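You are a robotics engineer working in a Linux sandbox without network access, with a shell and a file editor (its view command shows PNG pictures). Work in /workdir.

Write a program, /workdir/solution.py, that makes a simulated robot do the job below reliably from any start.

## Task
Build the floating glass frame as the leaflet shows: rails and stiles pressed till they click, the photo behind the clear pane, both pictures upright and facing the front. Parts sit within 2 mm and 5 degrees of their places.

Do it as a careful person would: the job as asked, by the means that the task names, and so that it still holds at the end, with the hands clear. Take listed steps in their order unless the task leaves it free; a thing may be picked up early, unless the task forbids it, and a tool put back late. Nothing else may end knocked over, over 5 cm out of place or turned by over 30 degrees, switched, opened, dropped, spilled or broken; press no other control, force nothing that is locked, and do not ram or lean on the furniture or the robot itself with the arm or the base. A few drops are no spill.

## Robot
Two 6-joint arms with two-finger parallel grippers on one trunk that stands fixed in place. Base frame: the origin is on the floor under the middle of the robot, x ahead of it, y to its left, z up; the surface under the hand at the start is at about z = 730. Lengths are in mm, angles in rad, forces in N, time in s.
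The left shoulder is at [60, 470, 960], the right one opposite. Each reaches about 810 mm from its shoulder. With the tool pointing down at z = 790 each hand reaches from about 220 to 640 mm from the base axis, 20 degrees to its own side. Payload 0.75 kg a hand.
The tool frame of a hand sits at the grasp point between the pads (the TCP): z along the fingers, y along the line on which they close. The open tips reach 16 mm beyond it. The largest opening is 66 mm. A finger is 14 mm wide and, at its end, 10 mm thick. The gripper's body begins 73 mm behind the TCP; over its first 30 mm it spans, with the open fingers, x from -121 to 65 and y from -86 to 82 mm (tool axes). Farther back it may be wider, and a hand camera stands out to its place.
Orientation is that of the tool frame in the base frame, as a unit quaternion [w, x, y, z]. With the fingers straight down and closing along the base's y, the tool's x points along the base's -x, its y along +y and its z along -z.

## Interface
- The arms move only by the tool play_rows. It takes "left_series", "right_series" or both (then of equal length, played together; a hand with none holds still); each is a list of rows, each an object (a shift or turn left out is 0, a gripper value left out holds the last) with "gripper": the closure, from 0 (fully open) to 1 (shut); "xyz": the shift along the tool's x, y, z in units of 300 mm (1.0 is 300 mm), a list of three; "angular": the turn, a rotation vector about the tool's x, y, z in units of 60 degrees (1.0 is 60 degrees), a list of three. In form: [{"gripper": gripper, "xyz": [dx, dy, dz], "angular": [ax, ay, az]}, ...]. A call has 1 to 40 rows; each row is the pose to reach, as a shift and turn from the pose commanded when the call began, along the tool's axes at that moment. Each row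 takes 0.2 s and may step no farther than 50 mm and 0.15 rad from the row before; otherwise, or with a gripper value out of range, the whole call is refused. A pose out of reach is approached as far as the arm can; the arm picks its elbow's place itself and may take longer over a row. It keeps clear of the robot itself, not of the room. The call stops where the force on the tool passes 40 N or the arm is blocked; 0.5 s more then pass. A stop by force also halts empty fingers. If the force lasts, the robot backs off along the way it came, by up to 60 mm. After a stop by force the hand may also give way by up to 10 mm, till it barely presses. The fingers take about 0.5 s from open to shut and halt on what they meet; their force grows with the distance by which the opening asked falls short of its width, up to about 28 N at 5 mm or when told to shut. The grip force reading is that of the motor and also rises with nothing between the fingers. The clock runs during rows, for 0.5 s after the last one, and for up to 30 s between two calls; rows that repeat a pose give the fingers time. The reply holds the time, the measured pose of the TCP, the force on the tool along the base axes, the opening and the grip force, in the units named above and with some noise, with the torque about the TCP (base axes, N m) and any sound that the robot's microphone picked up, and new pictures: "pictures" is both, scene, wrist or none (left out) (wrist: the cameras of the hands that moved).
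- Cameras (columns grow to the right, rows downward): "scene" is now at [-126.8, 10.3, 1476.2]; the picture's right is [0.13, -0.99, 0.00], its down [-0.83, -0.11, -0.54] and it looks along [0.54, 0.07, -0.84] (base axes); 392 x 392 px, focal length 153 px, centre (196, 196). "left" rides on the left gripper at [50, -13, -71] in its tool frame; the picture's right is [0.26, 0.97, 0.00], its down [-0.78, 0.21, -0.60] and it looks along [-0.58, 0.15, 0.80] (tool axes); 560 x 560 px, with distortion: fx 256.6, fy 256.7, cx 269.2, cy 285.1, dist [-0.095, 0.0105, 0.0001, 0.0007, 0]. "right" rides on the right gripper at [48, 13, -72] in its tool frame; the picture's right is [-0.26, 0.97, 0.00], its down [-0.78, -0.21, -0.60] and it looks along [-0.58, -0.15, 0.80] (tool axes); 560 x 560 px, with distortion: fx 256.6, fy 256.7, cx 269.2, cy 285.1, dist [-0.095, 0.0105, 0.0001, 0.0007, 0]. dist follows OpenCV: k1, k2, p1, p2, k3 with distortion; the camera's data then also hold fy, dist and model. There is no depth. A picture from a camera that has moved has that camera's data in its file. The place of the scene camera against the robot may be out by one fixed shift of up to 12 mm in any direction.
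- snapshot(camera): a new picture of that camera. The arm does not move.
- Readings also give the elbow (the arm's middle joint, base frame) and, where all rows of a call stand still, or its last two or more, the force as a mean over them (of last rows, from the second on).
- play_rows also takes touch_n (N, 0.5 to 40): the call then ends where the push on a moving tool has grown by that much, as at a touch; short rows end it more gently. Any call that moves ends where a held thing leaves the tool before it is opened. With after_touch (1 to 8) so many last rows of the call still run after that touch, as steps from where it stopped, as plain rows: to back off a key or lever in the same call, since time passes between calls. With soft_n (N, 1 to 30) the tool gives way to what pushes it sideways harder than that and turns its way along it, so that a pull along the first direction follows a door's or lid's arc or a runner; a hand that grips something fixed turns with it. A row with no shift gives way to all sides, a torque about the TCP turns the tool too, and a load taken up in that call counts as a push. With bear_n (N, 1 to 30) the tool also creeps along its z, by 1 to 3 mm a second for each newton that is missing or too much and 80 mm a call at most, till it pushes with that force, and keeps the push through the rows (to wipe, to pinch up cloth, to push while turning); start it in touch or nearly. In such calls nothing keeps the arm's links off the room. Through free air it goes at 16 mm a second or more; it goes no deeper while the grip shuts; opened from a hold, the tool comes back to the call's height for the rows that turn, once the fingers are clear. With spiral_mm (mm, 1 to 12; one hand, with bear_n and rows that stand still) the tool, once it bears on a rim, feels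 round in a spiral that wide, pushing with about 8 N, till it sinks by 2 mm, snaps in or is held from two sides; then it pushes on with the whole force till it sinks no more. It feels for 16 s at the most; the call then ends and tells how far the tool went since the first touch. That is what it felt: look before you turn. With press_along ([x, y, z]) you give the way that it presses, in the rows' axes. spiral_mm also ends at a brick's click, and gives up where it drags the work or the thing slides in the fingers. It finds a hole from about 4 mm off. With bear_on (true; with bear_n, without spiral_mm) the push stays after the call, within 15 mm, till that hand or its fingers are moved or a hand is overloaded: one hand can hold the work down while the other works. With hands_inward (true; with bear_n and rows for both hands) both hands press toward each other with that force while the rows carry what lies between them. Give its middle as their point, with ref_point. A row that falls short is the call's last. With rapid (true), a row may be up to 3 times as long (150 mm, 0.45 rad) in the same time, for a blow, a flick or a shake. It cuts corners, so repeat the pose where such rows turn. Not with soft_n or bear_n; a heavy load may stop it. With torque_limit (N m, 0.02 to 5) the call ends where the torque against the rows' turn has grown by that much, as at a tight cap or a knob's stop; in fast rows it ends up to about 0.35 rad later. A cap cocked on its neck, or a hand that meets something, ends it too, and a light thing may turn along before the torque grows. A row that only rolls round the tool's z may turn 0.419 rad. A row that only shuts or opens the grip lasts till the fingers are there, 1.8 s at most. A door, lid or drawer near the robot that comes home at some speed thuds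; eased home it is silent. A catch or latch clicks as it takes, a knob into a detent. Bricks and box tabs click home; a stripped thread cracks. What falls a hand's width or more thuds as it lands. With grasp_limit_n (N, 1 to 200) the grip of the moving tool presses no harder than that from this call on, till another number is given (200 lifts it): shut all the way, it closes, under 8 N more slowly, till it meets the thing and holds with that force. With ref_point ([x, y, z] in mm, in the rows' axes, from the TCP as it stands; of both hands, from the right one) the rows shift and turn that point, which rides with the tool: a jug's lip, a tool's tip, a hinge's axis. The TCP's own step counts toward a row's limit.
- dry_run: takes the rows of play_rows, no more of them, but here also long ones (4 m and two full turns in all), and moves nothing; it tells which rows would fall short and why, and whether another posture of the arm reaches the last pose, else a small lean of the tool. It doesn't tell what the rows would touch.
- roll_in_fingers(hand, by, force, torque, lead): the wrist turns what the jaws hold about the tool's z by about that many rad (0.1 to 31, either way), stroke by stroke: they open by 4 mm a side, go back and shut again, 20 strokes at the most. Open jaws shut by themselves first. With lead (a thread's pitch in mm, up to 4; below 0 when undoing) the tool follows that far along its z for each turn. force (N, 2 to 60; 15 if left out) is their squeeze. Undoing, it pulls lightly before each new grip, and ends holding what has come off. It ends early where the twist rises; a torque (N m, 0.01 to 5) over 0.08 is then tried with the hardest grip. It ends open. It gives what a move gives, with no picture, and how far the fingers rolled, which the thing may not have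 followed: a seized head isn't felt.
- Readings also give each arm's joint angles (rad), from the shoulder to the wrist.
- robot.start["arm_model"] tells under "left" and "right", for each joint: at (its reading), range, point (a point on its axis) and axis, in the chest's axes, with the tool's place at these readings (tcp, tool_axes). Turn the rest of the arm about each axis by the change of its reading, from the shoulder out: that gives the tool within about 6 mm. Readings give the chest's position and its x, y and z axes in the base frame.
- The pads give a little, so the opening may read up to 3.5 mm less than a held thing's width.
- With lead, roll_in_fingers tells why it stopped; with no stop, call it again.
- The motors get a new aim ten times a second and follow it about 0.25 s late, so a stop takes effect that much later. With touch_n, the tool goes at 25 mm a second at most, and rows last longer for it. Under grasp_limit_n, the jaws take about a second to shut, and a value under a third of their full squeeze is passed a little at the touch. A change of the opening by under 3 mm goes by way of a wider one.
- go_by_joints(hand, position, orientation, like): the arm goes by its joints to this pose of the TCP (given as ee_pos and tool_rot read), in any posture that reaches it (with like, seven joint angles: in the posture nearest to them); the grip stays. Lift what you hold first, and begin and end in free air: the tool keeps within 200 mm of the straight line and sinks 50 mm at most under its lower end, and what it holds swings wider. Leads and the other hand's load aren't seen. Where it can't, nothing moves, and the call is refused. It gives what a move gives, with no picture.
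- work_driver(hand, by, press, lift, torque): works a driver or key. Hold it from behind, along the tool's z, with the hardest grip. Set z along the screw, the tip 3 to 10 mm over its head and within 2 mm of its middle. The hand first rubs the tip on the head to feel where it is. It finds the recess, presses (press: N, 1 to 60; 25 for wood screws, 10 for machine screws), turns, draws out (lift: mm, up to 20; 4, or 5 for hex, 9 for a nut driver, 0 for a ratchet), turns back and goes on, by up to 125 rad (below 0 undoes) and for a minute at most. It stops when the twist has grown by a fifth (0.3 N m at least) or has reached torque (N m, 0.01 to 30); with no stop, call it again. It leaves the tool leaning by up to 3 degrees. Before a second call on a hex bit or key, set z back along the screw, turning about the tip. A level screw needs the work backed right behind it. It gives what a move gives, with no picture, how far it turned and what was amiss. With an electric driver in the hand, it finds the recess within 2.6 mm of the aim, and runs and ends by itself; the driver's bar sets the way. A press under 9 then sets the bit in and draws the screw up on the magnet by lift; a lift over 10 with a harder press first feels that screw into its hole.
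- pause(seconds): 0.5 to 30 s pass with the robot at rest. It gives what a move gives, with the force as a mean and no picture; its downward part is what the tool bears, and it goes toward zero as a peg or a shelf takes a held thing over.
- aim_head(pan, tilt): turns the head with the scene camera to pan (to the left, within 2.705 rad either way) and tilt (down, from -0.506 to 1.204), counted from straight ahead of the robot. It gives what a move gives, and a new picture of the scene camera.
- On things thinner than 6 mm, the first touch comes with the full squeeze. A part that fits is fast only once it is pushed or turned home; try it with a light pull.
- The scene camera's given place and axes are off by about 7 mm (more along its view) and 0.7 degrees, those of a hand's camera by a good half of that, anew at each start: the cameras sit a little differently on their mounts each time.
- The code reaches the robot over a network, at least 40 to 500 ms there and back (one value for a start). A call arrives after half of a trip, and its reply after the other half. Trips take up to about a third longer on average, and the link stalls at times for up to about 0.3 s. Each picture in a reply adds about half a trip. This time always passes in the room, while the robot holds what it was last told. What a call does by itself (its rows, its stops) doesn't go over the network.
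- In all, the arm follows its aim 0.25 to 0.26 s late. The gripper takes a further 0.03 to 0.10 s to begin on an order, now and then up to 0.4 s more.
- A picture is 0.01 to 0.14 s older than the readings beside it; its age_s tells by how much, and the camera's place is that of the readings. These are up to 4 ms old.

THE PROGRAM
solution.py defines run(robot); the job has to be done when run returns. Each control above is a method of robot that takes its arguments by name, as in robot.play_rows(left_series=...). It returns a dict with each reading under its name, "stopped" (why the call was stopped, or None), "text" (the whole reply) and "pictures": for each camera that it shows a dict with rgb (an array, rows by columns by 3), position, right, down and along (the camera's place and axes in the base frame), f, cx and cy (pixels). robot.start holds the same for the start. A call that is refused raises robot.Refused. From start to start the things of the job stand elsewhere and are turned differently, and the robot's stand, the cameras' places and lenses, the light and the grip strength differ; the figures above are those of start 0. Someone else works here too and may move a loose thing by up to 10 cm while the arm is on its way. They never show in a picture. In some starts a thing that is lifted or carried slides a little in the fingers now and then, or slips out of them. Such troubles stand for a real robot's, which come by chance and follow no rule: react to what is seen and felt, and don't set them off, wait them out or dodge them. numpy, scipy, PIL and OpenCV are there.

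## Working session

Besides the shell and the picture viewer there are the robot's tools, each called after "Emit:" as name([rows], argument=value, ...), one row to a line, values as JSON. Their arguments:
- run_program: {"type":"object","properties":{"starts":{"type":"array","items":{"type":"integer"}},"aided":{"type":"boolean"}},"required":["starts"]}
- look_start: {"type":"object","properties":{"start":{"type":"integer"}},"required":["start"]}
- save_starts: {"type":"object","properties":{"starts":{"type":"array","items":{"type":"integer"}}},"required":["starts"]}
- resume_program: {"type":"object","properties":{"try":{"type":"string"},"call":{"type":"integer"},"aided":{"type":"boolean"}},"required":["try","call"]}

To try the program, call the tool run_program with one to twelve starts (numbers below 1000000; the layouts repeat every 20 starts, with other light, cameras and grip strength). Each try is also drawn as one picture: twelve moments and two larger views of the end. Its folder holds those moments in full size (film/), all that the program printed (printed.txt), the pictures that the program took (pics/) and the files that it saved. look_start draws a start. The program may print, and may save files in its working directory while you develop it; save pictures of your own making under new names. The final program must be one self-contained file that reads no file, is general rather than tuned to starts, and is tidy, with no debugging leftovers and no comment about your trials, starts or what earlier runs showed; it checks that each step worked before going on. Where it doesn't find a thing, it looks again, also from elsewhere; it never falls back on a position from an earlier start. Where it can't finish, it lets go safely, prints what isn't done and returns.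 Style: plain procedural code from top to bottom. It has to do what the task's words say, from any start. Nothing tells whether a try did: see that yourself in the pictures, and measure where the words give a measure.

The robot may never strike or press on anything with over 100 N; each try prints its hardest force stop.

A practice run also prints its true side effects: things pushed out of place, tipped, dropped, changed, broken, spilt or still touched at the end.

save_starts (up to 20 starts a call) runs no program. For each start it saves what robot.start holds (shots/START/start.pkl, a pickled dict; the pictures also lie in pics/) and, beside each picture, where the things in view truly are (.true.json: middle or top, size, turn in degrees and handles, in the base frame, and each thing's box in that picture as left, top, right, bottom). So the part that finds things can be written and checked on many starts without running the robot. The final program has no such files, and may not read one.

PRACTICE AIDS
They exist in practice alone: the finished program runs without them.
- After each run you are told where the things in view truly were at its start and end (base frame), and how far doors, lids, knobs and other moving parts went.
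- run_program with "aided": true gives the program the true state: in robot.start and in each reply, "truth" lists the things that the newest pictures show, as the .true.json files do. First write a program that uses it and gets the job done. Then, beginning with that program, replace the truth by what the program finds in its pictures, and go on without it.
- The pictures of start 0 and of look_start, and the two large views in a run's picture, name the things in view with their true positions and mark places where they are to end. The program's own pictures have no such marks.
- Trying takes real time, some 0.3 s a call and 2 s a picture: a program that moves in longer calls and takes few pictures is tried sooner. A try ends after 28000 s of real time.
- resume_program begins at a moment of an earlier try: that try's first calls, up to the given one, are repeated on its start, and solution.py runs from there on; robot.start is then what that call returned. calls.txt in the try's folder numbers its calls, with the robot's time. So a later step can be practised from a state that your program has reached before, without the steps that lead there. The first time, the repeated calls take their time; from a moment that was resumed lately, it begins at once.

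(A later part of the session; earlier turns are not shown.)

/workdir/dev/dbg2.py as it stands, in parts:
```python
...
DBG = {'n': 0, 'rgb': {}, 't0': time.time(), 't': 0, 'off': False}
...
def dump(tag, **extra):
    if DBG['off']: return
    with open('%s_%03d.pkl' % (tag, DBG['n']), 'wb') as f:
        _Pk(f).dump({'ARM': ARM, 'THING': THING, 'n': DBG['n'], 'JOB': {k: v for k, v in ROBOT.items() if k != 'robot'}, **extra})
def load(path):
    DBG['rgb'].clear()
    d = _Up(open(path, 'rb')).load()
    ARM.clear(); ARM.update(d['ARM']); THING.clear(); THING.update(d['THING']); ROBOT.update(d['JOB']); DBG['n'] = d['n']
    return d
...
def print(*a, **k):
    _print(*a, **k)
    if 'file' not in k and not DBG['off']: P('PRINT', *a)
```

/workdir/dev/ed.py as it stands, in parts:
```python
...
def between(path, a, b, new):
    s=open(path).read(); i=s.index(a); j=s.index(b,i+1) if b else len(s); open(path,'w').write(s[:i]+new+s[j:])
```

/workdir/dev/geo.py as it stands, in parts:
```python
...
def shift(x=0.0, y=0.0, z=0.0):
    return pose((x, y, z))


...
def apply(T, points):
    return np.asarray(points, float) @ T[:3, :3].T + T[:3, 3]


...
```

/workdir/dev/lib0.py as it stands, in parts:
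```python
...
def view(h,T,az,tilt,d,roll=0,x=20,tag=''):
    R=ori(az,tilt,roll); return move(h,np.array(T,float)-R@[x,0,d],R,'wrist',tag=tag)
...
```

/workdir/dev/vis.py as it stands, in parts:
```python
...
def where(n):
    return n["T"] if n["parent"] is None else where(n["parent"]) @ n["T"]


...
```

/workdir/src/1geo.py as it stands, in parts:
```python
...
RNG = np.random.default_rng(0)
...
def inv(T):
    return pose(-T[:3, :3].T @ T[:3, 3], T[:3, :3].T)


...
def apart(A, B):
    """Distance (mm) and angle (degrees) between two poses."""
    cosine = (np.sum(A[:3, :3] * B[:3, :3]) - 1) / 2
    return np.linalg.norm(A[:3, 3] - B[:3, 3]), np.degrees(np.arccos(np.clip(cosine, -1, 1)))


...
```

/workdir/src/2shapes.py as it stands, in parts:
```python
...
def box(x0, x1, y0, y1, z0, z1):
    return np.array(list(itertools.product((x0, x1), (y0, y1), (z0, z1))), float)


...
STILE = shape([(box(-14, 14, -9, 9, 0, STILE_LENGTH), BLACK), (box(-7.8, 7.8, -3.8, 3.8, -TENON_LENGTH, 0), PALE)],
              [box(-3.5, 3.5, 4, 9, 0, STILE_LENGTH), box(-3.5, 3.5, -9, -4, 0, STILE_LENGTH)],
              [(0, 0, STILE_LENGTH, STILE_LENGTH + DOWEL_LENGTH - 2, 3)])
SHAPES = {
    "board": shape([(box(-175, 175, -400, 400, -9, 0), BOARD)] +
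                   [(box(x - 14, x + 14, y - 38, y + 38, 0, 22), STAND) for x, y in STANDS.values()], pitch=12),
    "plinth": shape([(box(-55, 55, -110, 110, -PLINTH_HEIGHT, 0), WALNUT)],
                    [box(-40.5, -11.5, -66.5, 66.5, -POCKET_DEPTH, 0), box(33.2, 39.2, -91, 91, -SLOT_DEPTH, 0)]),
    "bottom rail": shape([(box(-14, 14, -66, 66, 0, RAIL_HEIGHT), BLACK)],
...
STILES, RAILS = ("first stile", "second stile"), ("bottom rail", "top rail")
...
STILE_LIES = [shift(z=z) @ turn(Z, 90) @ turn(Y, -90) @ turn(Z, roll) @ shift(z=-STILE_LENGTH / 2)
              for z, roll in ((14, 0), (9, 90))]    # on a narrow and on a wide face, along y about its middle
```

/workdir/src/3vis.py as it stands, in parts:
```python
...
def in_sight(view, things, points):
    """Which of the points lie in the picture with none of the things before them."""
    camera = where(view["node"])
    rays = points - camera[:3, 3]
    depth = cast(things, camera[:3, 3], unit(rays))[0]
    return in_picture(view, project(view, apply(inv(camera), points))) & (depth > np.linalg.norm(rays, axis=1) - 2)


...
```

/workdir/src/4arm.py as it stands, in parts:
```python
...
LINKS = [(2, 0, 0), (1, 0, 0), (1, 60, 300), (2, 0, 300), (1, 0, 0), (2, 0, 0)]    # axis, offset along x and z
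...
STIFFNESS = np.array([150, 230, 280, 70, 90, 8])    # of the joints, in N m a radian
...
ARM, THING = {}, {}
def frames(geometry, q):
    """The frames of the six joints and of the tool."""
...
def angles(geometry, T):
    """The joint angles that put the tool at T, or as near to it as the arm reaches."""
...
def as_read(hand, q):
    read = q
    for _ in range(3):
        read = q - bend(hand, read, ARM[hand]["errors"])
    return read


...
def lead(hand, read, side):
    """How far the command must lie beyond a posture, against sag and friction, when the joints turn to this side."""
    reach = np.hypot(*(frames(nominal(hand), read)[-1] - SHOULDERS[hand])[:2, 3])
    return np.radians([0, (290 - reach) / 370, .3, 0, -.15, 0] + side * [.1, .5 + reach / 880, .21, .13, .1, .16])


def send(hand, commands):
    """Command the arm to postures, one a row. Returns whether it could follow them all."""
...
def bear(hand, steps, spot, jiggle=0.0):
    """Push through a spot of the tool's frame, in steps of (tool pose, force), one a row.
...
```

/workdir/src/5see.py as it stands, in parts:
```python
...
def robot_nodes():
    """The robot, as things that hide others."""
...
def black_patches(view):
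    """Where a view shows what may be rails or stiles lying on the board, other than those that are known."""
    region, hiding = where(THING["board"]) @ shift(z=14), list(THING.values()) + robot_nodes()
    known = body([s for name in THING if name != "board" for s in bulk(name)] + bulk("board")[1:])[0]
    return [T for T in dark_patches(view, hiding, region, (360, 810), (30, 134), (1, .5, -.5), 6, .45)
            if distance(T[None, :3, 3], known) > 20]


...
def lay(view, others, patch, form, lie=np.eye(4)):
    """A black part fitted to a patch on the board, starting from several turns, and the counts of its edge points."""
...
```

```bash
cd /workdir && cat src/3vis.py; cat dev/dbg2.py; cat dev/t9.py; cat lq
```

```text
# ---------------------------------------------------------------- fitting shapes to the edges in pictures


def node(T, cov=None, parent=None, form=None):
    """A pose on a parent node, with its covariance and the shape that it carries."""
    return {"T": T, "cov": cov, "parent": parent, "shape": form}


def chain(n):
    return [] if n is None else chain(n["parent"]) + [n]


def where(n):
    return n["T"] if n["parent"] is None else where(n["parent"]) @ n["T"]


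def camera_pose(picture):
    axes = np.c_[picture["right"], picture["down"], picture["along"]]
    return pose(picture["position"], Rotation.from_matrix(axes).as_matrix())


def make_view(picture, camera_node):
    return {"image": cv2.GaussianBlur(picture["rgb"].astype(np.float32), (0, 0), .5) + 12, "node": camera_node,
            "f": np.array([picture["f"], picture.get("fy", picture["f"])]),
            "centre": np.array([picture["cx"], picture["cy"]]) - .5, "dist": np.array(picture.get("dist", np.zeros(5)))}


def project(view, points):
    """Pixels of points given in the camera's frame; far off the picture for what it cannot see."""
    xy = points[:, :2] / np.maximum(points[:, 2:], 1e-3)
    r2 = np.sum(xy * xy, axis=1, keepdims=True)
    k1, k2, p1, p2 = view["dist"][:4]
    bent = xy * (1 + k1 * r2 + k2 * r2 * r2) + 2 * xy * (xy @ [p2, p1])[:, None] + r2 * [p2, p1]
    return np.where(r2 < 4.5, bent * view["f"] + view["centre"], -1e4)


def in_picture(view, pixels):
    return (pixels > 5).all(1) & (pixels < view["image"].shape[0] - 6).all(1)


def cast(things, origin, rays):
    """What rays from a point meet first: distance, material, surface normal and index of the thing."""
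    count = len(rays)
    depth, material = np.full(count, np.inf), np.full(count, UNKNOWN)
    normal, owner = np.zeros((count, 3)), np.full(count, -1)
    for index, thing in enumerate(things):
        T, form = where(thing), thing["shape"]
        start, ways = apply(inv(T), origin), rays @ T[:3, :3]
        planes = form["planes"].transpose(1, 0, 2)
        slope = planes[..., :3] @ ways.T
        slope[slope == 0] = 1e-9
        reach = (planes[..., 3] - planes[..., :3] @ start)[..., None] / slope
        entries = np.where(slope < 0, reach, -np.inf)
        enter, leave = entries.max(0), np.where(slope > 0, reach, np.inf).min(0)
        enter[(enter > leave) | (enter < 1)] = np.inf
        distance = enter.min(0)
        nearer = np.flatnonzero(distance < depth)
        block = enter[:, nearer].argmin(0)
        depth[nearer], owner[nearer] = distance[nearer], index
        material[nearer] = form["materials"][block]
        normal[nearer] = planes[entries[:, block, nearer].argmax(0), block, :3] @ T[:3, :3].T
        if form["hollow"] is not None:
            spot = start + ways[nearer] * distance[nearer, None]
            inside = ((spot > form["hollow"][0] + .02) & (spot < form["hollow"][1] - .02)).all(1)
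            material[nearer[inside]] = HOLLOW
    return depth, material, normal, owner


def in_sight(view, things, points):
    """Which of the points lie in the picture with none of the things before them."""
    camera = where(view["node"])
    rays = points - camera[:3, 3]
    depth = cast(things, camera[:3, 3], unit(rays))[0]
    return in_picture(view, project(view, apply(inv(camera), points))) & (depth > np.linalg.norm(rays, axis=1) - 2)


def visible_edges(view, things):
    """Points on the things' edges that the view should show, with the step in colour to expect at each."""
    camera = where(view["node"])
    parts = []
    for index, thing in enumerate(things):
        T, form = where(thing), thing["shape"]
        points, tangents = apply(T, form["points"]), form["tangents"] @ T[:3, :3].T
        sideways = unit(np.cross(points - camera[:3, 3], tangents))
        probe = np.full(len(points), .8 if form["materials"][0] == GLASS else .05)
        parts.append((points + form["radii"][:, None] * sideways, tangents, sideways, np.abs(form["radii"]), probe,
                      np.full(len(points), index), form["lines"] + 1000 * index, form["crosswise"]))
    parts = [np.concatenate(p) for p in zip(*parts)]
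    shown = in_picture(view, project(view, apply(inv(camera), parts[0])))
    points, tangents, sideways, radius, probe, owner, line, crosswise = (p[shown] for p in parts)
    pixels = project(view, apply(inv(camera), points))
    along = project(view, apply(inv(camera), points + .1 * tangents)) - pixels
    rays = points - camera[:3, 3]
    distance = np.linalg.norm(rays, axis=1)
    aside = sideways * (probe * distance / view["f"][0] + .25 * radius)[:, None]
    (da, ma, na, oa), (db, mb, nb, ob) = (cast(things, camera[:3, 3], unit(rays + s * aside)) for s in (1, -1))
    slack = 1 + 3 * radius + 2 * probe
    keep = (np.minimum(da, db) > distance - slack) & (ma != HAND) & (mb != HAND)
    keep &= np.linalg.norm(along, axis=1) * distance / view["f"][0] > .02
    keep &= ((oa == owner) & (da < distance + 2 * slack)) | ((ob == owner) & (db < distance + 2 * slack))
    keep &= ((ma != mb) | (np.sum(na * nb, axis=1) < .8)) & ((ma != HOLLOW) | (mb != HOLLOW))
    step = COLOURS[ma] - COLOURS[mb]
    step -= .7 * step.mean(1, keepdims=True)
    green = (ma == GLASS).astype(float) - (mb == GLASS)
    step = np.where(green[:, None] != 0, green[:, None] * [-1.6, 1.1, .5], unit(step))
    signed = ma != mb
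    step[~signed] = 3 ** -.5
    edges = {"points": points, "pixels": pixels, "across": unit(along[:, ::-1] * [-1, 1]), "owner": owner,
             "line": line, "crosswise": crosswise, "step": step, "signed": signed,
             "plain": signed & ~FAINT[ma, mb] & ~FAINT[mb, ma]}
    return {key: value[keep] for key, value in edges.items()}


def edge_candidates(view, edges, reach):
    """For each edge point the best colour steps across it within reach: their offsets (px) and strengths."""
    offsets = np.arange(-reach - 2, reach + 2.1, .5)
    across = edges["across"]
    profile = 0
    for slide in (-1.5, 0, 1.5):
        at = edges["pixels"] + slide * across[:, ::-1] * [-1, 1]
        grid = (at[:, None] + offsets[None, :, None] * across[:, None]).astype(np.float32)
        profile = profile + cv2.remap(view["image"], grid, None, cv2.INTER_CUBIC, borderMode=cv2.BORDER_REPLICATE) / 3
    rise = profile[:, 4:] - profile[:, :-4]
    level = (profile[:, 4:] + profile[:, :-4]) / 2
    contrast = np.einsum("nsc,nc->ns", rise / level, edges["step"])
    slope = np.einsum("nsc,nc->ns", rise, edges["step"] / level.mean(1))
    flip = np.where(edges["signed"][:, None], 1, np.sign(contrast))
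    contrast, slope = contrast * flip, slope * flip
    left, mid, right = slope[:, :-2], slope[:, 1:-1], slope[:, 2:]
    peak = np.where((mid > left) & (mid >= right), np.maximum(contrast[:, 1:-1], 0), 0)
    best = np.argsort(-peak, axis=1)[:, :2 + int(reach // 3)]
    left, mid, right, peak = (np.take_along_axis(a, best, 1) for a in (left, mid, right, peak))
    place = offsets[3:-3][best] + .25 * (left - right) / np.minimum(left - 2 * mid + right, -1e-9)
    return np.where(peak > 0, place, 0), peak ** 2 / (peak ** 2 + .12 ** 2) * np.where(edges["signed"], 1, .6)[:, None]


def edge_jacobian(view, edges, things, free):
    """How far each edge point moves across its edge (px) when the free nodes move."""
    camera = where(view["node"])
    local = apply(inv(camera), edges["points"])
    gradient = np.stack([np.sum((project(view, local + .01 * axis) - edges["pixels"]) * edges["across"], axis=1) / .01
                         for axis in (X, Y, Z)], axis=1) @ camera[:3, :3].T
    J = np.zeros((len(local), 6 * len(free)))
    for k, n in enumerate(free):
        carries = np.array([any(n is c for c in chain(t)) for t in things], float)[edges["owner"]]
        carries -= any(n is c for c in chain(view["node"]))
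        T = where(n)
        g = gradient @ T[:3, :3] * carries[:, None]
        J[:, 6 * k:6 * k + 6] = np.c_[g, np.cross(apply(inv(T), edges["points"]), g)]
    return J


def edge_trust(lines):
    """The weight of each edge point: points on one line share much of their error."""
    _, line, members = np.unique(lines, return_inverse=True, return_counts=True)
    return 1 / (.3 ** 2 + members[line] * .2 ** 2)


def agreement(residuals, place, strength, width):
    """Per point and candidate: how well it bears out the given offsets of the edge points."""
    return strength * np.exp(-.5 * ((residuals[..., None] - place) / width) ** 2)


def coarse_search(J, place, strength, mean, cov):
    """The change of the poses that most edge points agree on, by sampling ever closer to the best samples."""
    pick = RNG.permutation(len(J))[:300]
    J, place, strength = J[pick], place[pick], strength[pick]
    root = np.linalg.cholesky(cov)
    _, effect, ways = np.linalg.svd(J @ root, full_matrices=False)
    ways = root @ ways[:int(np.clip(np.sum(effect > 8), 1, 14))].T
    grid = np.arange(-70, 70.1, .5)
    centre, scatter = np.zeros(ways.shape[1]), np.eye(ways.shape[1])
    for width in (4, 3, 2.5, 2, 1.6, 1.3, 1.1, 1):
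        table = np.log1p(4 * agreement(grid[:, None], place, strength, width).max(2)).T.astype(np.float32)
        trials = centre + RNG.standard_normal((1500, len(centre))) @ np.linalg.cholesky(scatter).T
        trials[0], trials[1] = centre, 0
        cells = np.clip(np.rint((trials @ (J @ ways).T + J @ mean + 70) * 2), 0, len(grid) - 1).astype(int)
        cost = 1.5 * np.sum(trials ** 2, axis=1) - table[np.arange(len(J)), cells].sum(1) * 260 / max(len(J), 100)
        best = trials[np.argsort(cost)[:40]]
        centre = best[:10].mean(0)
        scatter = .8 * np.cov(best.T) + .1 * scatter
    return mean + ways @ best[0]


def joint_covariance(nodes):
    cov = np.zeros((6 * len(nodes),) * 2)
    for k, n in enumerate(nodes):
        cov[6 * k:6 * k + 6, 6 * k:6 * k + 6] = n["cov"]
    return cov


def fit(views, things, free):
    """Move the free nodes so that the things' edges lie on the pictures' edges; update their covariances.

    Returns for each thing how many of its edge points were found, how many should show and how many might, and the
    first two counts again for the edges that run across its length."""
    start, prior = [n["T"] for n in free], joint_covariance(free)
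    precision, reach = np.linalg.inv(prior), None
    while reach != 3:
        found = [(v, e) for v in views for e in [visible_edges(v, things)] if len(e["owner"])]
        if not found:
            return np.zeros((len(things), 5))
        J = np.vstack([edge_jacobian(v, e, things, free) for v, e in found])
        if reach is None:
            reach = int(np.clip(2.5 * np.sqrt(np.percentile(np.sum(J @ prior * J, axis=1), 90)), 5, 60))
        else:
            reach = 14 if reach > 20 else 5 if reach > 5 else 3
        place, strength = (np.vstack(a) for a in zip(*[edge_candidates(v, e, reach) for v, e in found]))
        trust = np.concatenate([edge_trust(e["line"]) for _, e in found])
        back = np.concatenate([twist(inv(n["T"]) @ T) for n, T in zip(free, start)])
        change = coarse_search(J, place, strength, back, prior) if reach > 5 else np.zeros(len(back))
        for width in (2.5, 2, 1.5, 1.2, 1, 1, .8, .8) if reach > 3 else (.8, .7, .6, .6, .6):
            votes = agreement(J @ change, place, strength, width)
            total = votes.sum(1) + 1e-9
            weight = total / (total + .25) * trust
            information = precision + J.T @ (J * weight[:, None])
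            change = np.linalg.solve(information, precision @ back + J.T @ (weight * (votes * place).sum(1) / total))
        for k, n in enumerate(free):
            n["T"] = n["T"] @ from_twist(change[6 * k:6 * k + 6])
    cov = np.linalg.inv(information)
    for k, n in enumerate(free):
        n["cov"] = cov[6 * k:6 * k + 6, 6 * k:6 * k + 6]
    owner, signed, plain, crosswise = (np.concatenate([e[key] for _, e in found])
                                       for key in ("owner", "signed", "plain", "crosswise"))
    hit = signed & (agreement(J @ change, place, strength, .8).max(1) > .2)
    kinds = (hit, hit | plain, signed, hit & crosswise, (hit | plain) & crosswise)
    return np.stack([np.bincount(owner[kind], minlength=len(things)) for kind in kinds], axis=1)


def save(nodes):
    return [(n, n["T"], n["cov"]) for n in nodes]


def restore(saved, doubt=1):
    for n, T, cov in saved:
        n["T"], n["cov"] = T, cov * doubt ** 2


def best_fit(views, things, free, good, doubts=(1, 2, 4)):
    """Fit again, trusting the present poses ever less, until the counts are good; keep the best fit."""
    before, tries = save(free), []
    for doubt in doubts:
        restore(before, doubt)
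        counts = fit(views, things, free)
        tries.append((good(counts), counts[:, 0].sum() * doubt ** -.03, counts, save(free)))
        if tries[-1][0]:
            break
    _, _, counts, after = max(tries, key=lambda t: t[:2])
    restore(after)
    return counts



# ======== DEBUG HARNESS (not part of the solution)
import sys, pickle, time, io, os, traceback
np.set_printoptions(precision=2, suppress=True, linewidth=220)
DBG = {'n': 0, 'rgb': {}, 't0': time.time(), 't': 0, 'off': False}
def tw(T):
    d = twist(T); return np.r_[d[:3], np.degrees(d[3:])].round(2)
def sd(n):
    d = np.sqrt(np.diag(n['cov'])); return np.r_[d[:3], np.degrees(d[3:])].round(2)
LOGF = None
def P(*a):
    global LOGF
    if LOGF is None: LOGF = sys.stdout if DBG['off'] else open('log.txt', 'w')
    print('[%d %.0fs]' % (DBG['n'], DBG['t']), *a, file=LOGF, flush=True)
_make_view = make_view
def make_view(picture, camera_node):
    v = _make_view(picture, camera_node); v['call'] = DBG['n']
    DBG['rgb'][id(v['image'])] = (v['image'], cv2.imencode('.png', picture['rgb'])[1])
    for k in list(DBG['rgb'])[:-8]:
        if not any(a.get('view', {}).get('image') is DBG['rgb'][k][0] for a in ARM.values()): del DBG['rgb'][k]
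    return v
class _Pk(pickle.Pickler):
    def persistent_id(self, o):
        if isinstance(o, dict) and 'tangents' in o:
            for k, s in SHAPES.items():
                if s is o: return ('s', k)
        if isinstance(o, np.ndarray) and id(o) in DBG['rgb']: return ('i', DBG['rgb'][id(o)][1].tobytes())
class _Up(pickle.Unpickler):
    def persistent_load(self, p):
        if p[0] == 's': return SHAPES[p[1]]
        b = np.frombuffer(p[1], np.uint8); im = cv2.GaussianBlur(cv2.imdecode(b, 1).astype(np.float32), (0, 0), .5) + 12
        DBG['rgb'][id(im)] = (im, b); return im
def dump(tag, **extra):
    if DBG['off']: return
    with open('%s_%03d.pkl' % (tag, DBG['n']), 'wb') as f:
        _Pk(f).dump({'ARM': ARM, 'THING': THING, 'n': DBG['n'], 'JOB': {k: v for k, v in ROBOT.items() if k != 'robot'}, **extra})
def load(path):
    DBG['rgb'].clear()
    d = _Up(open(path, 'rb')).load()
    ARM.clear(); ARM.update(d['ARM']); THING.clear(); THING.update(d['THING']); ROBOT.update(d['JOB']); DBG['n'] = d['n']
    return d
_call = call
def call(control, **a):
    if DBG['t'] > DBG.get('cap', 1e9): raise Cap()
    r = _call(control, **a); DBG['n'] += 1; DBG['t'] = r.get('t', DBG['t']); DBG['key'] = keyof(r)
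    if control == 'snapshot' and 'heard' in r['text']: P('SNAPSHOT', r['text'])
    if control != 'snapshot':
        hs = [h for h in HANDS if h + '_series' in a] or [a.get('hand', 'left')]; h = hs[0]
        extra = [l for l in r['text'].split('\n') if not l.startswith(('left_', 'right_', 'chest', 'head', 't:')) and 'joints allow' not in l]
        P('   ', h[0], len(a.get(h + '_series', [])), [k for k in a if 'series' not in k] or '', 'at', tool(h)[:3, 3], 'F', r[h + '_contact_force'], 'op', r[h + '_opening'], r['stopped'] or '', extra or '', {k: r[k] for k in r if 'sound' in k} or '')
    return r
_play = play
def play(hand, postures, *a, **k):
    r = _play(hand, postures, *a, **k); G = frames(ARM[hand]['geometry'], postures[-1])[-1]
    P('        miss', tool(hand)[:3, 3] - G[:3, 3], np.degrees(twist(tool(hand) @ inv(G))[3:]), 'dq', np.degrees(ARM[hand]['q'] - postures[-1]), 'side', ARM[hand]['side'].astype(int))
    return r
_interpret = interpret
def interpret(views, wanted=(), **k):
    hands = [h for h in HANDS if any(v is ARM[h]['view'] for v in views)]
    dump('look', hands=hands, wanted=wanted, k=k)
    T0 = {h: tool(h) for h in HANDS}; W0 = {n: t['T'] for n, t in THING.items()}; t = time.process_time()
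    c = _interpret(views, wanted, **k)
    P('LOOK', hands, wanted, '%.1fs' % (time.process_time() - t), ' '.join('%s %d/%d' % (n[:6], *v[:2]) + ('(%d/%d)' % (*v[3:],) if n in wanted else '') for n, v in c.items() if v[1]))
    for h in hands: P('      innov', h[0], tw(inv(T0[h]) @ tool(h)), 'sd', sd(ARM[h]['tool']))
    for n, th in THING.items():
        m = apart(W0[n], th['T'])
        if n in wanted or m[0] > 1 or m[1] > 1: P('      ', n, 'moved', tw(inv(W0[n]) @ th['T']), 'at', tw(inv(where(THING['plinth'])) @ where(th)), 'sd', sd(th))
    dump('seen', hands=hands)
    return c
def checkpoint(label):
    if DBG['off']: return
    dump('state'); open('states.txt','a').write('%d %s %s\n' % (DBG['n'], DBG.get('key'), label)); P('CHECKPOINT', label)
def keyof(r):
    return '%.1f' % r['t'] if 'left_ee_pos' in r else '/'.join('%.0f' % x for x in list(r['pictures'].values())[0]['position'])
def resume(robot):
    if robot.start.get('t', 1) < .5: return None
    best = None
    for l in open('/workdir/resume.txt').read().splitlines():
        r, n = l.split()[:2]; n = int(n)
        f = [f for f in ('/workdir/runs/%s/%s_%03d.pkl' % (r, k, n) for k in ('state', 'seen')) if os.path.exists(f)][0]
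        load(f); s = robot.start
        if 'left_ee_pos' in s: d = sum(np.linalg.norm(frames(nominal(h), ARM[h]['read'])[-1][:3, 3] - s[h + '_ee_pos']) for h in HANDS)
        else: d = sum(np.linalg.norm((frames(nominal(h), ARM[h]['read'])[-1] @ ARM[h]['camera']['T'])[:3, 3] - p['position']) for h, p in s['pictures'].items())
        if best is None or d < best[0]: best = d, f
    load(best[1]); ROBOT['robot'] = robot; P('RESUMED', best); print('RESUMED', best)
    return best[1]
def rel(name):
    T = inv(where(THING['plinth']) @ PLACES[name]) @ where(THING[name])
    return tw(T @ turn(Z, 180) if T[0, 0] < 0 else T)
_plan = plan
def plan(name):
    t = time.process_time(); r = _plan(name)
    P('PLAN', name, r[0], 'cost %.1f' % r[1][0], 'pad', (r[1][1] @ PAD)[:3, 3], 'dir', r[1][1][:3, 2], 'camx', r[1][1][:3, 0], 'stop', None if r[2] is None else tw(inv(where(THING['plinth'])) @ r[2]), '%.1fs' % (time.process_time() - t))
    return r
_law = look_at_work
def look_at_work(name, *a, **k):
    _law(name, *a, **k); o = foot_offsets(name) if 'goal' in THING[name] else np.zeros((4, 3))
    T = inv(seat(name)) @ inv(where(THING['plinth'])) @ where(THING[name]); R = seat(name)[:3, :3]
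    P('REL', name, 'low', o[0].round(1), 'z', o[1:, 2].round(1), 'rot', (R @ tw(T)[3:]).round(1), 'seat', (seat(name) - THING[name]['goal'])[:3, 3].round(1), 'plinth', where(THING['plinth'])[:2, 3].round(1))
class Cap(BaseException): pass
def guarded(f):
    def run(robot):
        try: f(robot)
        except (Exception, Cap): P(traceback.format_exc()); print(traceback.format_exc()[-300:])
        P('END real %.0f s, cpu %.0f s' % (time.time() - DBG['t0'], time.process_time()))
    return run
def traced(f):
    def g(hand, name, *a):
        P('BEGIN', f.__name__, name, *a[:1]); r = f(hand, name, *a); P('RESULT', f.__name__, name, r); return r
    return g
enter, push_home, let_go, carry_over, probe = map(traced, (enter, push_home, let_go, carry_over, probe))
def FO(name):
    o = foot_offsets(name); return 'low', o[0].round(1), 'high', o[3].round(1)
_hover, _press, _glide, _to = hover, press, glide, top_offset
def hover(hand, name, *a):
    n = DBG['n']; r = _hover(hand, name, *a); P('HOVER', name, DBG['n'] - n, 'moves', *FO(name)); return r
def press(hand, name, *a):
    _press(hand, name, *a); P('FOOT', *FO(name))
def glide(hand, goal, pace=12., touching=False):
    _glide(hand, goal, pace, touching)
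    for name in held(hand):
        if touching and 'goal' in THING[name]: P('FOOT', *FO(name))
def top_offset(name):
    r = _to(name); P('TOP', round(r, 1)); return r
_fit_in = fit_in
def fit_in(hand, name):
    checkpoint('held '+name); return _fit_in(hand, name)
_install = install
def install(name):
    DBG['cap'] = DBG['t'] + DBG.get('allow', 420)
    if THING[name]['parent'] is not THING['plinth']: _install(name)
    P('DONE', name, rel(name), 'clicks', ROBOT['clicks']); checkpoint('in ' + name); DBG['cap'] = 1e9
_print = print
def print(*a, **k):
    _print(*a, **k)
    if 'file' not in k and not DBG['off']: P('PRINT', *a)
_gb = get_bearings
def get_bearings(robot):
    if resume(robot) is None:
        _gb(robot); checkpoint('found')
run = guarded(run)
#!/bin/bash
# lq RUN from to : very compact view
W=2000 ./lr $1 $2 $3 | sed -E 's/(\[[0-9]+\] [lr] [0-9]+ F [-0-9.]+ [-0-9.]+ [-0-9.]+ )+ HOVER/ HOVER/; s/ seat \[[^]]*\]//; s/ p [-0-9.]+ [-0-9.]+//; s/out of reach, approached as far as the arm can//' | grep -v "HOVER 0" | cut -c1-${W:-170}
```

```bash
cd /workdir && cat dev/g3.py dev/g4.py dev/off.py dev/ed.py build.py; ls runs | tail -30; cat lr
```

```text
# identify statistics on all search looks: g3.py RUNGLOB
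exec(open('dev/off.py').read()); exec(open('dev/dbg2.py').read()); DBG['off']=True
import glob,re
for r in sorted(glob.glob('runs/'+sys.argv[1])):
    n=int(open(r+'/states.txt').readline().split()[0]) if os.path.exists(r+'/states.txt') else 8
    for f in sorted(glob.glob(r+'/seen_*.pkl'))[:4]:
        if int(f[-7:-4])>n: break
        d=load(f); view=ARM[d['hands'][0]]['view']
        for k in RAILS+STILES: THING.pop(k,None)
        others=list(THING.values())+robot_nodes()
        for patch in black_patches(view):
            dist=apart(where(view['node']),patch)[0]
            if dist>400 or in_sight(view, others, apply(patch, box(-10, 10, -74, 74, 0, 10))).sum() < 7: continue
            p=apply(inv(where(THING['plinth'])),patch[:3,3]); out='%s %s %s y=%4.0f d=%3.0f '%(r[-2:],f[-7:-4],'B' if p[1]>0 else 'T' if p[1]<-275 else 'S',p[1],dist)
            for nm,form,lie in (('bot',SHAPES['bottom rail'],np.eye(4)),('top',SHAPES['top rail'],np.eye(4)),('s0',STILE,STILE_LIES[0]),('s1',STILE,STILE_LIES[1])):
                part,c=lay(view,others,patch,form,lie); out+=' %s %3d/%3d/%3d'%(nm,*c[:3])
                if form is STILE:
                    fl=node(part["T"] @ shift(z=STILE_LENGTH) @ turn(Y, 180), part["cov"], form=STILE)
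                    out+=' %.2f %.2f'%tuple(end_match(view,g,others) for g in (part,fl))
            print(out,flush=True)
exec(open('dev/off.py').read()); exec(open('dev/dbg2.py').read()); DBG['off']=True
ims=[]
for r,n in (('51',7),('54',7),('59',7),('59',9),('50',5)):
    d=load('runs/023_start%s/seen_%03d.pkl'%(r,n)); view=ARM[d['hands'][0]]['view']
    for k in RAILS+STILES: THING.pop(k,None)
    others=list(THING.values())+robot_nodes()
    for patch in black_patches(view):
        p=apply(inv(where(THING['plinth'])),patch[:3,3])
        if -260<p[1]<-150 and len(ims)<8:
            part,c=lay(view,others,patch,STILE,STILE_LIES[0]); C=where(view['node']); W=part['T']
            px=project(view,apply(inv(C),apply(W,[[0,0,68]])))[0]; S=6
            im=cv2.resize(np.clip(view['image']-12,0,255).astype(np.uint8)[...,::-1],None,fx=S,fy=S,interpolation=cv2.INTER_CUBIC)
            for q in visible_edges(view,[part])['pixels']: cv2.circle(im,tuple(((q+.5)*S).astype(int)),1,(0,255,0),-1)
            a,b=project(view,apply(inv(C),apply(W,[[0,0,0],[0,0,137]]))); ang=np.degrees(np.arctan2(*(b-a)[::-1]))
            M=cv2.getRotationMatrix2D(tuple((a+b)/2*S),ang,1); M[:,2]+=np.array([450,130])-(a+b)/2*S
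            im=cv2.warpAffine(im,M,(900,260)); fl=node(part["T"] @ shift(z=STILE_LENGTH) @ turn(Y, 180), part["cov"], form=STILE)
            cv2.putText(im,'%s %d %.2f %.2f'%(r,n,*(end_match(view,g,others) for g in (part,fl))),(5,20),0,.6,(0,0,255),2); ims.append(im)
montage(ims,'pics/a.png',2)
# offline helpers: exec(open('dev/off.py').read())
import sys,pickle,time,json
sys.path.append('/workdir'); import build
exec(build.src)
np.set_printoptions(precision=2,suppress=True,linewidth=220)
def tw(T):
    d=twist(T); return np.r_[d[:3],np.degrees(d[3:])].round(2)
def sd(n):
    d=np.sqrt(np.diag(n['cov'])); return np.r_[d[:3],np.degrees(d[3:])].round(2)
def montage(ims,path,w=3):
    ims=list(ims); w=min(w,len(ims))
    ims=[cv2.resize(i,ims[0].shape[1::-1]) for i in ims]
    while len(ims)%w: ims.append(np.zeros_like(ims[0]))
    cv2.imwrite(path,np.vstack([np.hstack(ims[i:i+w]) for i in range(0,len(ims),w)]))
def overlay(view, things, scale=1.5, gamma=0.75, text=''):
    im=np.clip(view['image']-12,0,255)[...,::-1]
    im=(255*(im/255)**gamma).astype(np.uint8)
    im=cv2.resize(im,None,fx=scale,fy=scale,interpolation=cv2.INTER_CUBIC)
    e=visible_edges(view,things)
    if len(e['owner']):
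        pl,st=edge_candidates(view,e,3)
        ok=agreement(np.zeros(len(pl)),pl,st,.8).max(1)>.2
        for p,o,s in zip(e['pixels'],ok,e['signed']):
            q=((p+.5)*scale-.5)*16
            cv2.circle(im,(int(q[0]),int(q[1])),12,((0,255,0) if s else (255,255,0)) if o else ((0,0,255) if s else (255,0,255)),-1,cv2.LINE_AA,4)
    if view['image'].shape[0]>=560:
        R=where(view['node'])[:3,:3]; k=int(np.round(np.degrees(np.arctan2(R[2,0],-R[2,1]))/90))%4
        im=np.ascontiguousarray(np.rot90(im,k))
    cv2.putText(im,text,(5,18),0,0.55,(0,255,255),1)
    return im
def sub(path, old, new, count=1):
    s=open(path).read(); assert s.count(old)>=1, (path, old); open(path,'w').write(s.replace(old,new,count))
def between(path, a, b, new):
    s=open(path).read(); i=s.index(a); j=s.index(b,i+1) if b else len(s); open(path,'w').write(s[:i]+new+s[j:])
import sys,glob
src=''.join(open(f).read() for f in sorted(glob.glob('/workdir/src/[0-9]*.py')))
src=src.rstrip('\n')+'\n'
if __name__=='__main__':
    extra=''.join(open('/workdir/dev/'+a+'.py').read() for a in sys.argv[1:])
    open('/workdir/solution.py','w').write(src+extra); compile(src+extra,'s','exec'); print(src.count('\n'),'lines')
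020_start26
020_start28
020_start30
020_start31
020_start34
021_start21
021_start23
021_start24
021_start26
021_start28
021_start30
021_start31
021_start34
022_start0
022_start14
022_start21
022_start24
023_start40
023_start41
023_start42
023_start43
023_start44
023_start46
023_start48
023_start50
023_start51
023_start54
023_start57
023_start59
024_start46
#!/bin/bash
# lr RUN from to : compact view
./lg $1 $2 $3 'miss \[|innov|moved|LOOK|BEGIN' | sed -E 's/ sd \[[^]]*\]//; s/ op [0-9.]+//; s/ [0-9]+s\]/]/; s/REL [a-z]+ [a-z]+/  R/; s/ at \[[^]]*\]//; s/plinth \[([-0-9.]+) ([-0-9.]+) ?[-0-9.]*\]/p \1 \2/; s/ F \[([-0-9.]+), ([-0-9.]+), ([-0-9.]+)\]/ F \1 \2 \3/; s/(HOVER|RESULT [a-z_]+) (photo pane|clear pane|top rail|bottom rail|first stile|second stile|backdrop)/\1/; s/ \(.low., array\(//; s/ seat \[0. 0. 0.\]//' | awk '/^\[[0-9]+\] [lr] /{printf "%s", $0; next} {sub(/^\[[0-9]+\] +/," "); print}' | cut -c1-${W:-260}
```

```bash
cd /workdir && cat > dev/g5.py <<'EOF'
# cache fitted hypotheses for all search looks -> /tmp/g5_K.pkl
exec(open('dev/off.py').read()); exec(open('dev/dbg2.py').read()); DBG['off']=True
import glob,re
out=[]
for r in sorted(glob.glob('runs/'+sys.argv[1])):
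    n=int(open(r+'/states.txt').readline().split()[0]) if os.path.exists(r+'/states.txt') else 40
    for f in sorted(glob.glob(r+'/seen_*.pkl'))[:6]:
        if int(f[-7:-4])>n: break
        d=load(f); view=ARM[d['hands'][0]]['view']
        for k in RAILS+STILES: THING.pop(k,None)
        others=list(THING.values())+robot_nodes()
        for patch in black_patches(view):
            dist=apart(where(view['node']),patch)[0]
            if dist>400 or in_sight(view, others, apply(patch, box(-10, 10, -74, 74, 0, 10))).sum() < 7: continue
            p=apply(inv(where(THING['plinth'])),patch[:3,3]); kind='B' if p[1]>0 else 'T' if p[1]<-275 else 'S'
            rec={'f':f,'kind':kind,'p':p,'dist':dist,'patch':patch}
            for nm,form,lie in (('bot',SHAPES['bottom rail'],np.eye(4)),('top',SHAPES['top rail'],np.eye(4)),('s0',STILE,STILE_LIES[0]),('s1',STILE,STILE_LIES[1])):
                part,c=lay(view,others,patch,form,lie); rec[nm]=(part['T'],c)
            out.append(rec)
pickle.dump(out,open('/tmp/g5_%s.pkl'%sys.argv[2],'wb')); print(len(out))
EOF
(time python dev/g5.py '021_*' a) 2>&1 | tail -4 & (time python dev/g5.py '023_*' b) 2>&1 | tail -4; wait
```

```text
real	5m9.932s
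user	5m3.148s
sys	0m2.027s
Still running in the background as job /tmp/bash_jobs.1000/8f3cd383954d (pid 3185).
```

```bash
cd /workdir && cp -r src src_v3 && python - <<'EOF'
exec(open('dev/ed.py').read())
between('src/4arm.py','def bear(','def ease_off','''def bear(hand, steps, spot, jiggle=0.0):
    """Push through a spot of the tool's frame, in steps of (tool pose, force), one a row.

    The soft joints are strained so as to give just that force. Jiggling frees those that hardly turn of their friction."""
    geometry, commands = ARM[hand]["geometry"], []
    path = [ARM[hand]["q"]] * 2 + [angles(geometry, T) for T, _ in steps]
    for k, (T, force) in enumerate(steps):
        q, turning = path[k + 2], path[k + 2] - path[k]
        torque = np.array([np.cross(apply(T, spot) - J[:3, 3], force) @ J[:3, axis] / 1000
                           for J, (axis, _, _) in zip(frames(geometry, q), LINKS)])
        side = np.sign(angles(geometry, shift(z=-1) @ T) - q)
        side = jiggle * RNG.choice([-1, 1], 6) if jiggle and k < len(steps) - 2 else side
        side = np.where(np.abs(turning) > np.radians(.25), np.sign(turning), side)
        read = as_read(hand, q)
        commands.append(read + lead(hand, read, side) + torque / STIFFNESS)
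    ARM[hand]["side"] = .4 * side
    send(hand, commands)


''')
EOF
cat /tmp/bash_jobs.1000/8f3cd383954d/stdout; ls -la /tmp/g5_*; ./ph 023_start42 "top rail"
```

```text
real	5m9.932s
user	5m3.148s
sys	0m2.027s
-rw-r--r-- 1 agent agent 38246 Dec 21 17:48 /tmp/g5_a.pkl
471BEGIN 
```

```bash
cd /workdir && ./lq 023_start42 471 560 | head -70; top -b -n1 | head -12
```

```text
 CHECKPOINT held top rail
[472] l 18 F 1.4 -0.8 0.7 [473] r 30 F -5.7 -5.8 -1.8 [474] l 1 F 3.0 0.7 2.0 [475] l 17 F 0.9 0.3 1.6  R low [-1.5 3.5 34.3] z [34.5 35.2 35.5] rot [-0.1 -2. 0.2]
 RESULT carry_over None
[478] r 6 F -0.9 -0.6 0.6  R low [0.9 1.7 21.8] z [22. 22.6 22.8] rot [0.3 -0.5 0.4]
 HOVER 3 moves low [0.4 -0.1 14.] high [0.1 -0.2 14.3]
 R low [-0. 0.3 14.3] z [14.4 14.4 14.5] rot [-0.1 -0.2 0.1]
[486] r 7 F 2.3 2.6 1.3  FOOT low [-0.2 1.4 9.6] high [-1.9 1.8 10.6]
[487] r 5 F -0.3 0.9 1.8  FOOT low [-0.2 1.2 9.7] high [-1.7 1.5 10.3]
 HOVER 3 moves low [0. -0.3 16.9] high [0.4 -0.4 17.3]
[492] r 9 F 4.1 2.6 5.0  FOOT low [0.9 1.7 10.3] high [0.8 1.8 12.1]
[493] r 5 F -1.9 -1.4 3.6  FOOT low [0.5 1.4 10.6] high [0.6 1.3 11.9]
[494] r 5 F 2.4 1.7 -1.9  R low [1.1 1.2 13.] z [13.4 13.9 14.2] rot [0.4 -0.7 0.2]
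 HOVER 1 moves low [-0.3 0.2 15.] high [0.1 0.1 15.4]
[498] r 8 F 5.7 3.9 4.9  FOOT low [-0.8 1.2 10.5] high [-1.3 1.3 11.9]
[499] r 5 F -5.5 -4.5 -0.5  FOOT low [-0.8 0.8 11.3] high [-1. 0.8 11.9]
 HOVER 4 moves low [0.2 0. 17.] high [-0.4 0.2 17.4]
[505] r 9 F 2.0 2.0 5.9  FOOT low [-0.7 1.3 10.4] high [-0.1 1.4 11.7]
[506] r 5 F -2.9 -1.9 2.6  FOOT low [-0.7 1.2 10.5] high [-0. 1.4 11.6]
[507] r 5 F -0.3 -0.6 -0.8  R low [-3. 0.3 14.1] z [14.4 14.9 15.1] rot [0.2 1.5 -0.9]
 HOVER 5 moves low [-0.7 0. 12.8] high [-0.3 0.1 13.1]
[515] r 6 F 2.2 2.2 1.4  FOOT low [0.4 1. 12.1] high [-0.4 1.2 13.]
[516] r 6 F 1.4 1.5 1.9  FOOT low [-0.3 2. 10.9] high [0.4 2.1 12.6]
 HOVER 6 moves low [-0.4 -0.6 13.8] high [-0.2 -0.5 14.]
[524] r 7 F 1.9 2.1 0.5  FOOT low [0.2 1. 12.1] high [-0.2 1.1 12.9]
[525] r 6 F 0.8 1.7 2.3  FOOT low [1.3 1.9 12.1] high [1.4 1.8 13.7]
[526] r 5 F 1.1 0.5 -1.9  R low [1.8 1.5 15.7] z [15.8 16.8 16.9] rot [0.5 -0.2 0.1]
 HOVER 3 moves low [-1.4 0.4 15.4] high [-1.7 0.3 16.1]
 RESULT probe False
 RESULT enter False
[532] r 3 F 0.2 0.4 -0.2 [533] r 4 F -1.8 -1.0 -2.1  R low [-2.9 0.4 21.] z [21. 21.3 21.4] rot [-0.1 -0. -0.]
[536] r 3 F -7.6 -6.3 -1.7  R low [1.4 1. 26.1] z [26.5 27.8 28.2] rot [0.7 -0.8 0.3]
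 HOVER 7 moves low [-0.5 -0.3 16.3] high [-0.5 -0.3 16.7]
 R low [-0.4 -0.5 16.5] z [16.5 16.7 16.7] rot [-0.1 -0. 0.1]
[548] r 9 F 1.8 1.8 0.6  FOOT low [1.8 1.5 12.8] high [1.1 1.7 14.3]
[549] r 7 F -1.1 -1.4 0.8  FOOT low [1.3 2.1 10.9] high [1.6 2. 12.6]
 HOVER 2 moves low [-0.3 -0.2 16.4] high [0.1 -0.2 16.6]
[553] r 8 F -1.0 -1.6 2.5  FOOT low [1.7 1.5 11.1] high [2.3 1.4 12.4]
[554] r 6 F 4.2 2.7 4.7  FOOT low [1.6 1.9 10.7] high [1.7 1.9 12.5]
[555] r 5 F 0.4 0.9 -2.3  R low [2.3 2.3 15.6] z [15.7 16.5 16.6] rot [0.4 -0.1 -0.1]
[558] r 4 F 6.6 6.5 0.2 [559] r 3 F -0.3 0.1 -1.6 [560] r 3 F 5.1 3.7 -1.5 
top - 17:55:41 up  1:38,  0 users,  load average: 2.34, 2.28, 1.99
Tasks: 73 total, 1 running, 72 sleep, 0 d-sleep, 0 stopped, 0 zombie
%Cpu(s):  2.2 us,  0.0 sy,  0.0 ni, 91.1 id,  0.0 wa,  0.0 hi,  2.2 si,  4.4 st 
MiB Mem :   3987.3 total,   2949.0 free,    354.3 used,    915.9 buff/cache     
MiB Swap:      0.0 total,      0.0 free,      0.0 used.   3633.0 avail Mem 

  PID USER      PR  NI    VIRT    RES    SHR S  %CPU  %MEM     TIME+ COMMAND
 1726 root      20   0   21028  15312   5536 S   4.9   0.4   0:54.55 python3.13
    1 root      10 -10   67728  13520  10052 S   0.0   0.3   1:29.95 process_a+
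    2 root      20   0       0      0      0 S   0.0   0.0   0:00.00 kthreadd
    3 root      20   0       0      0      0 S   0.0   0.0   0:00.00 pool_work+
    4 root       0 -20       0      0      0 I   0.0   0.0   0:00.00 kworker/R+
```

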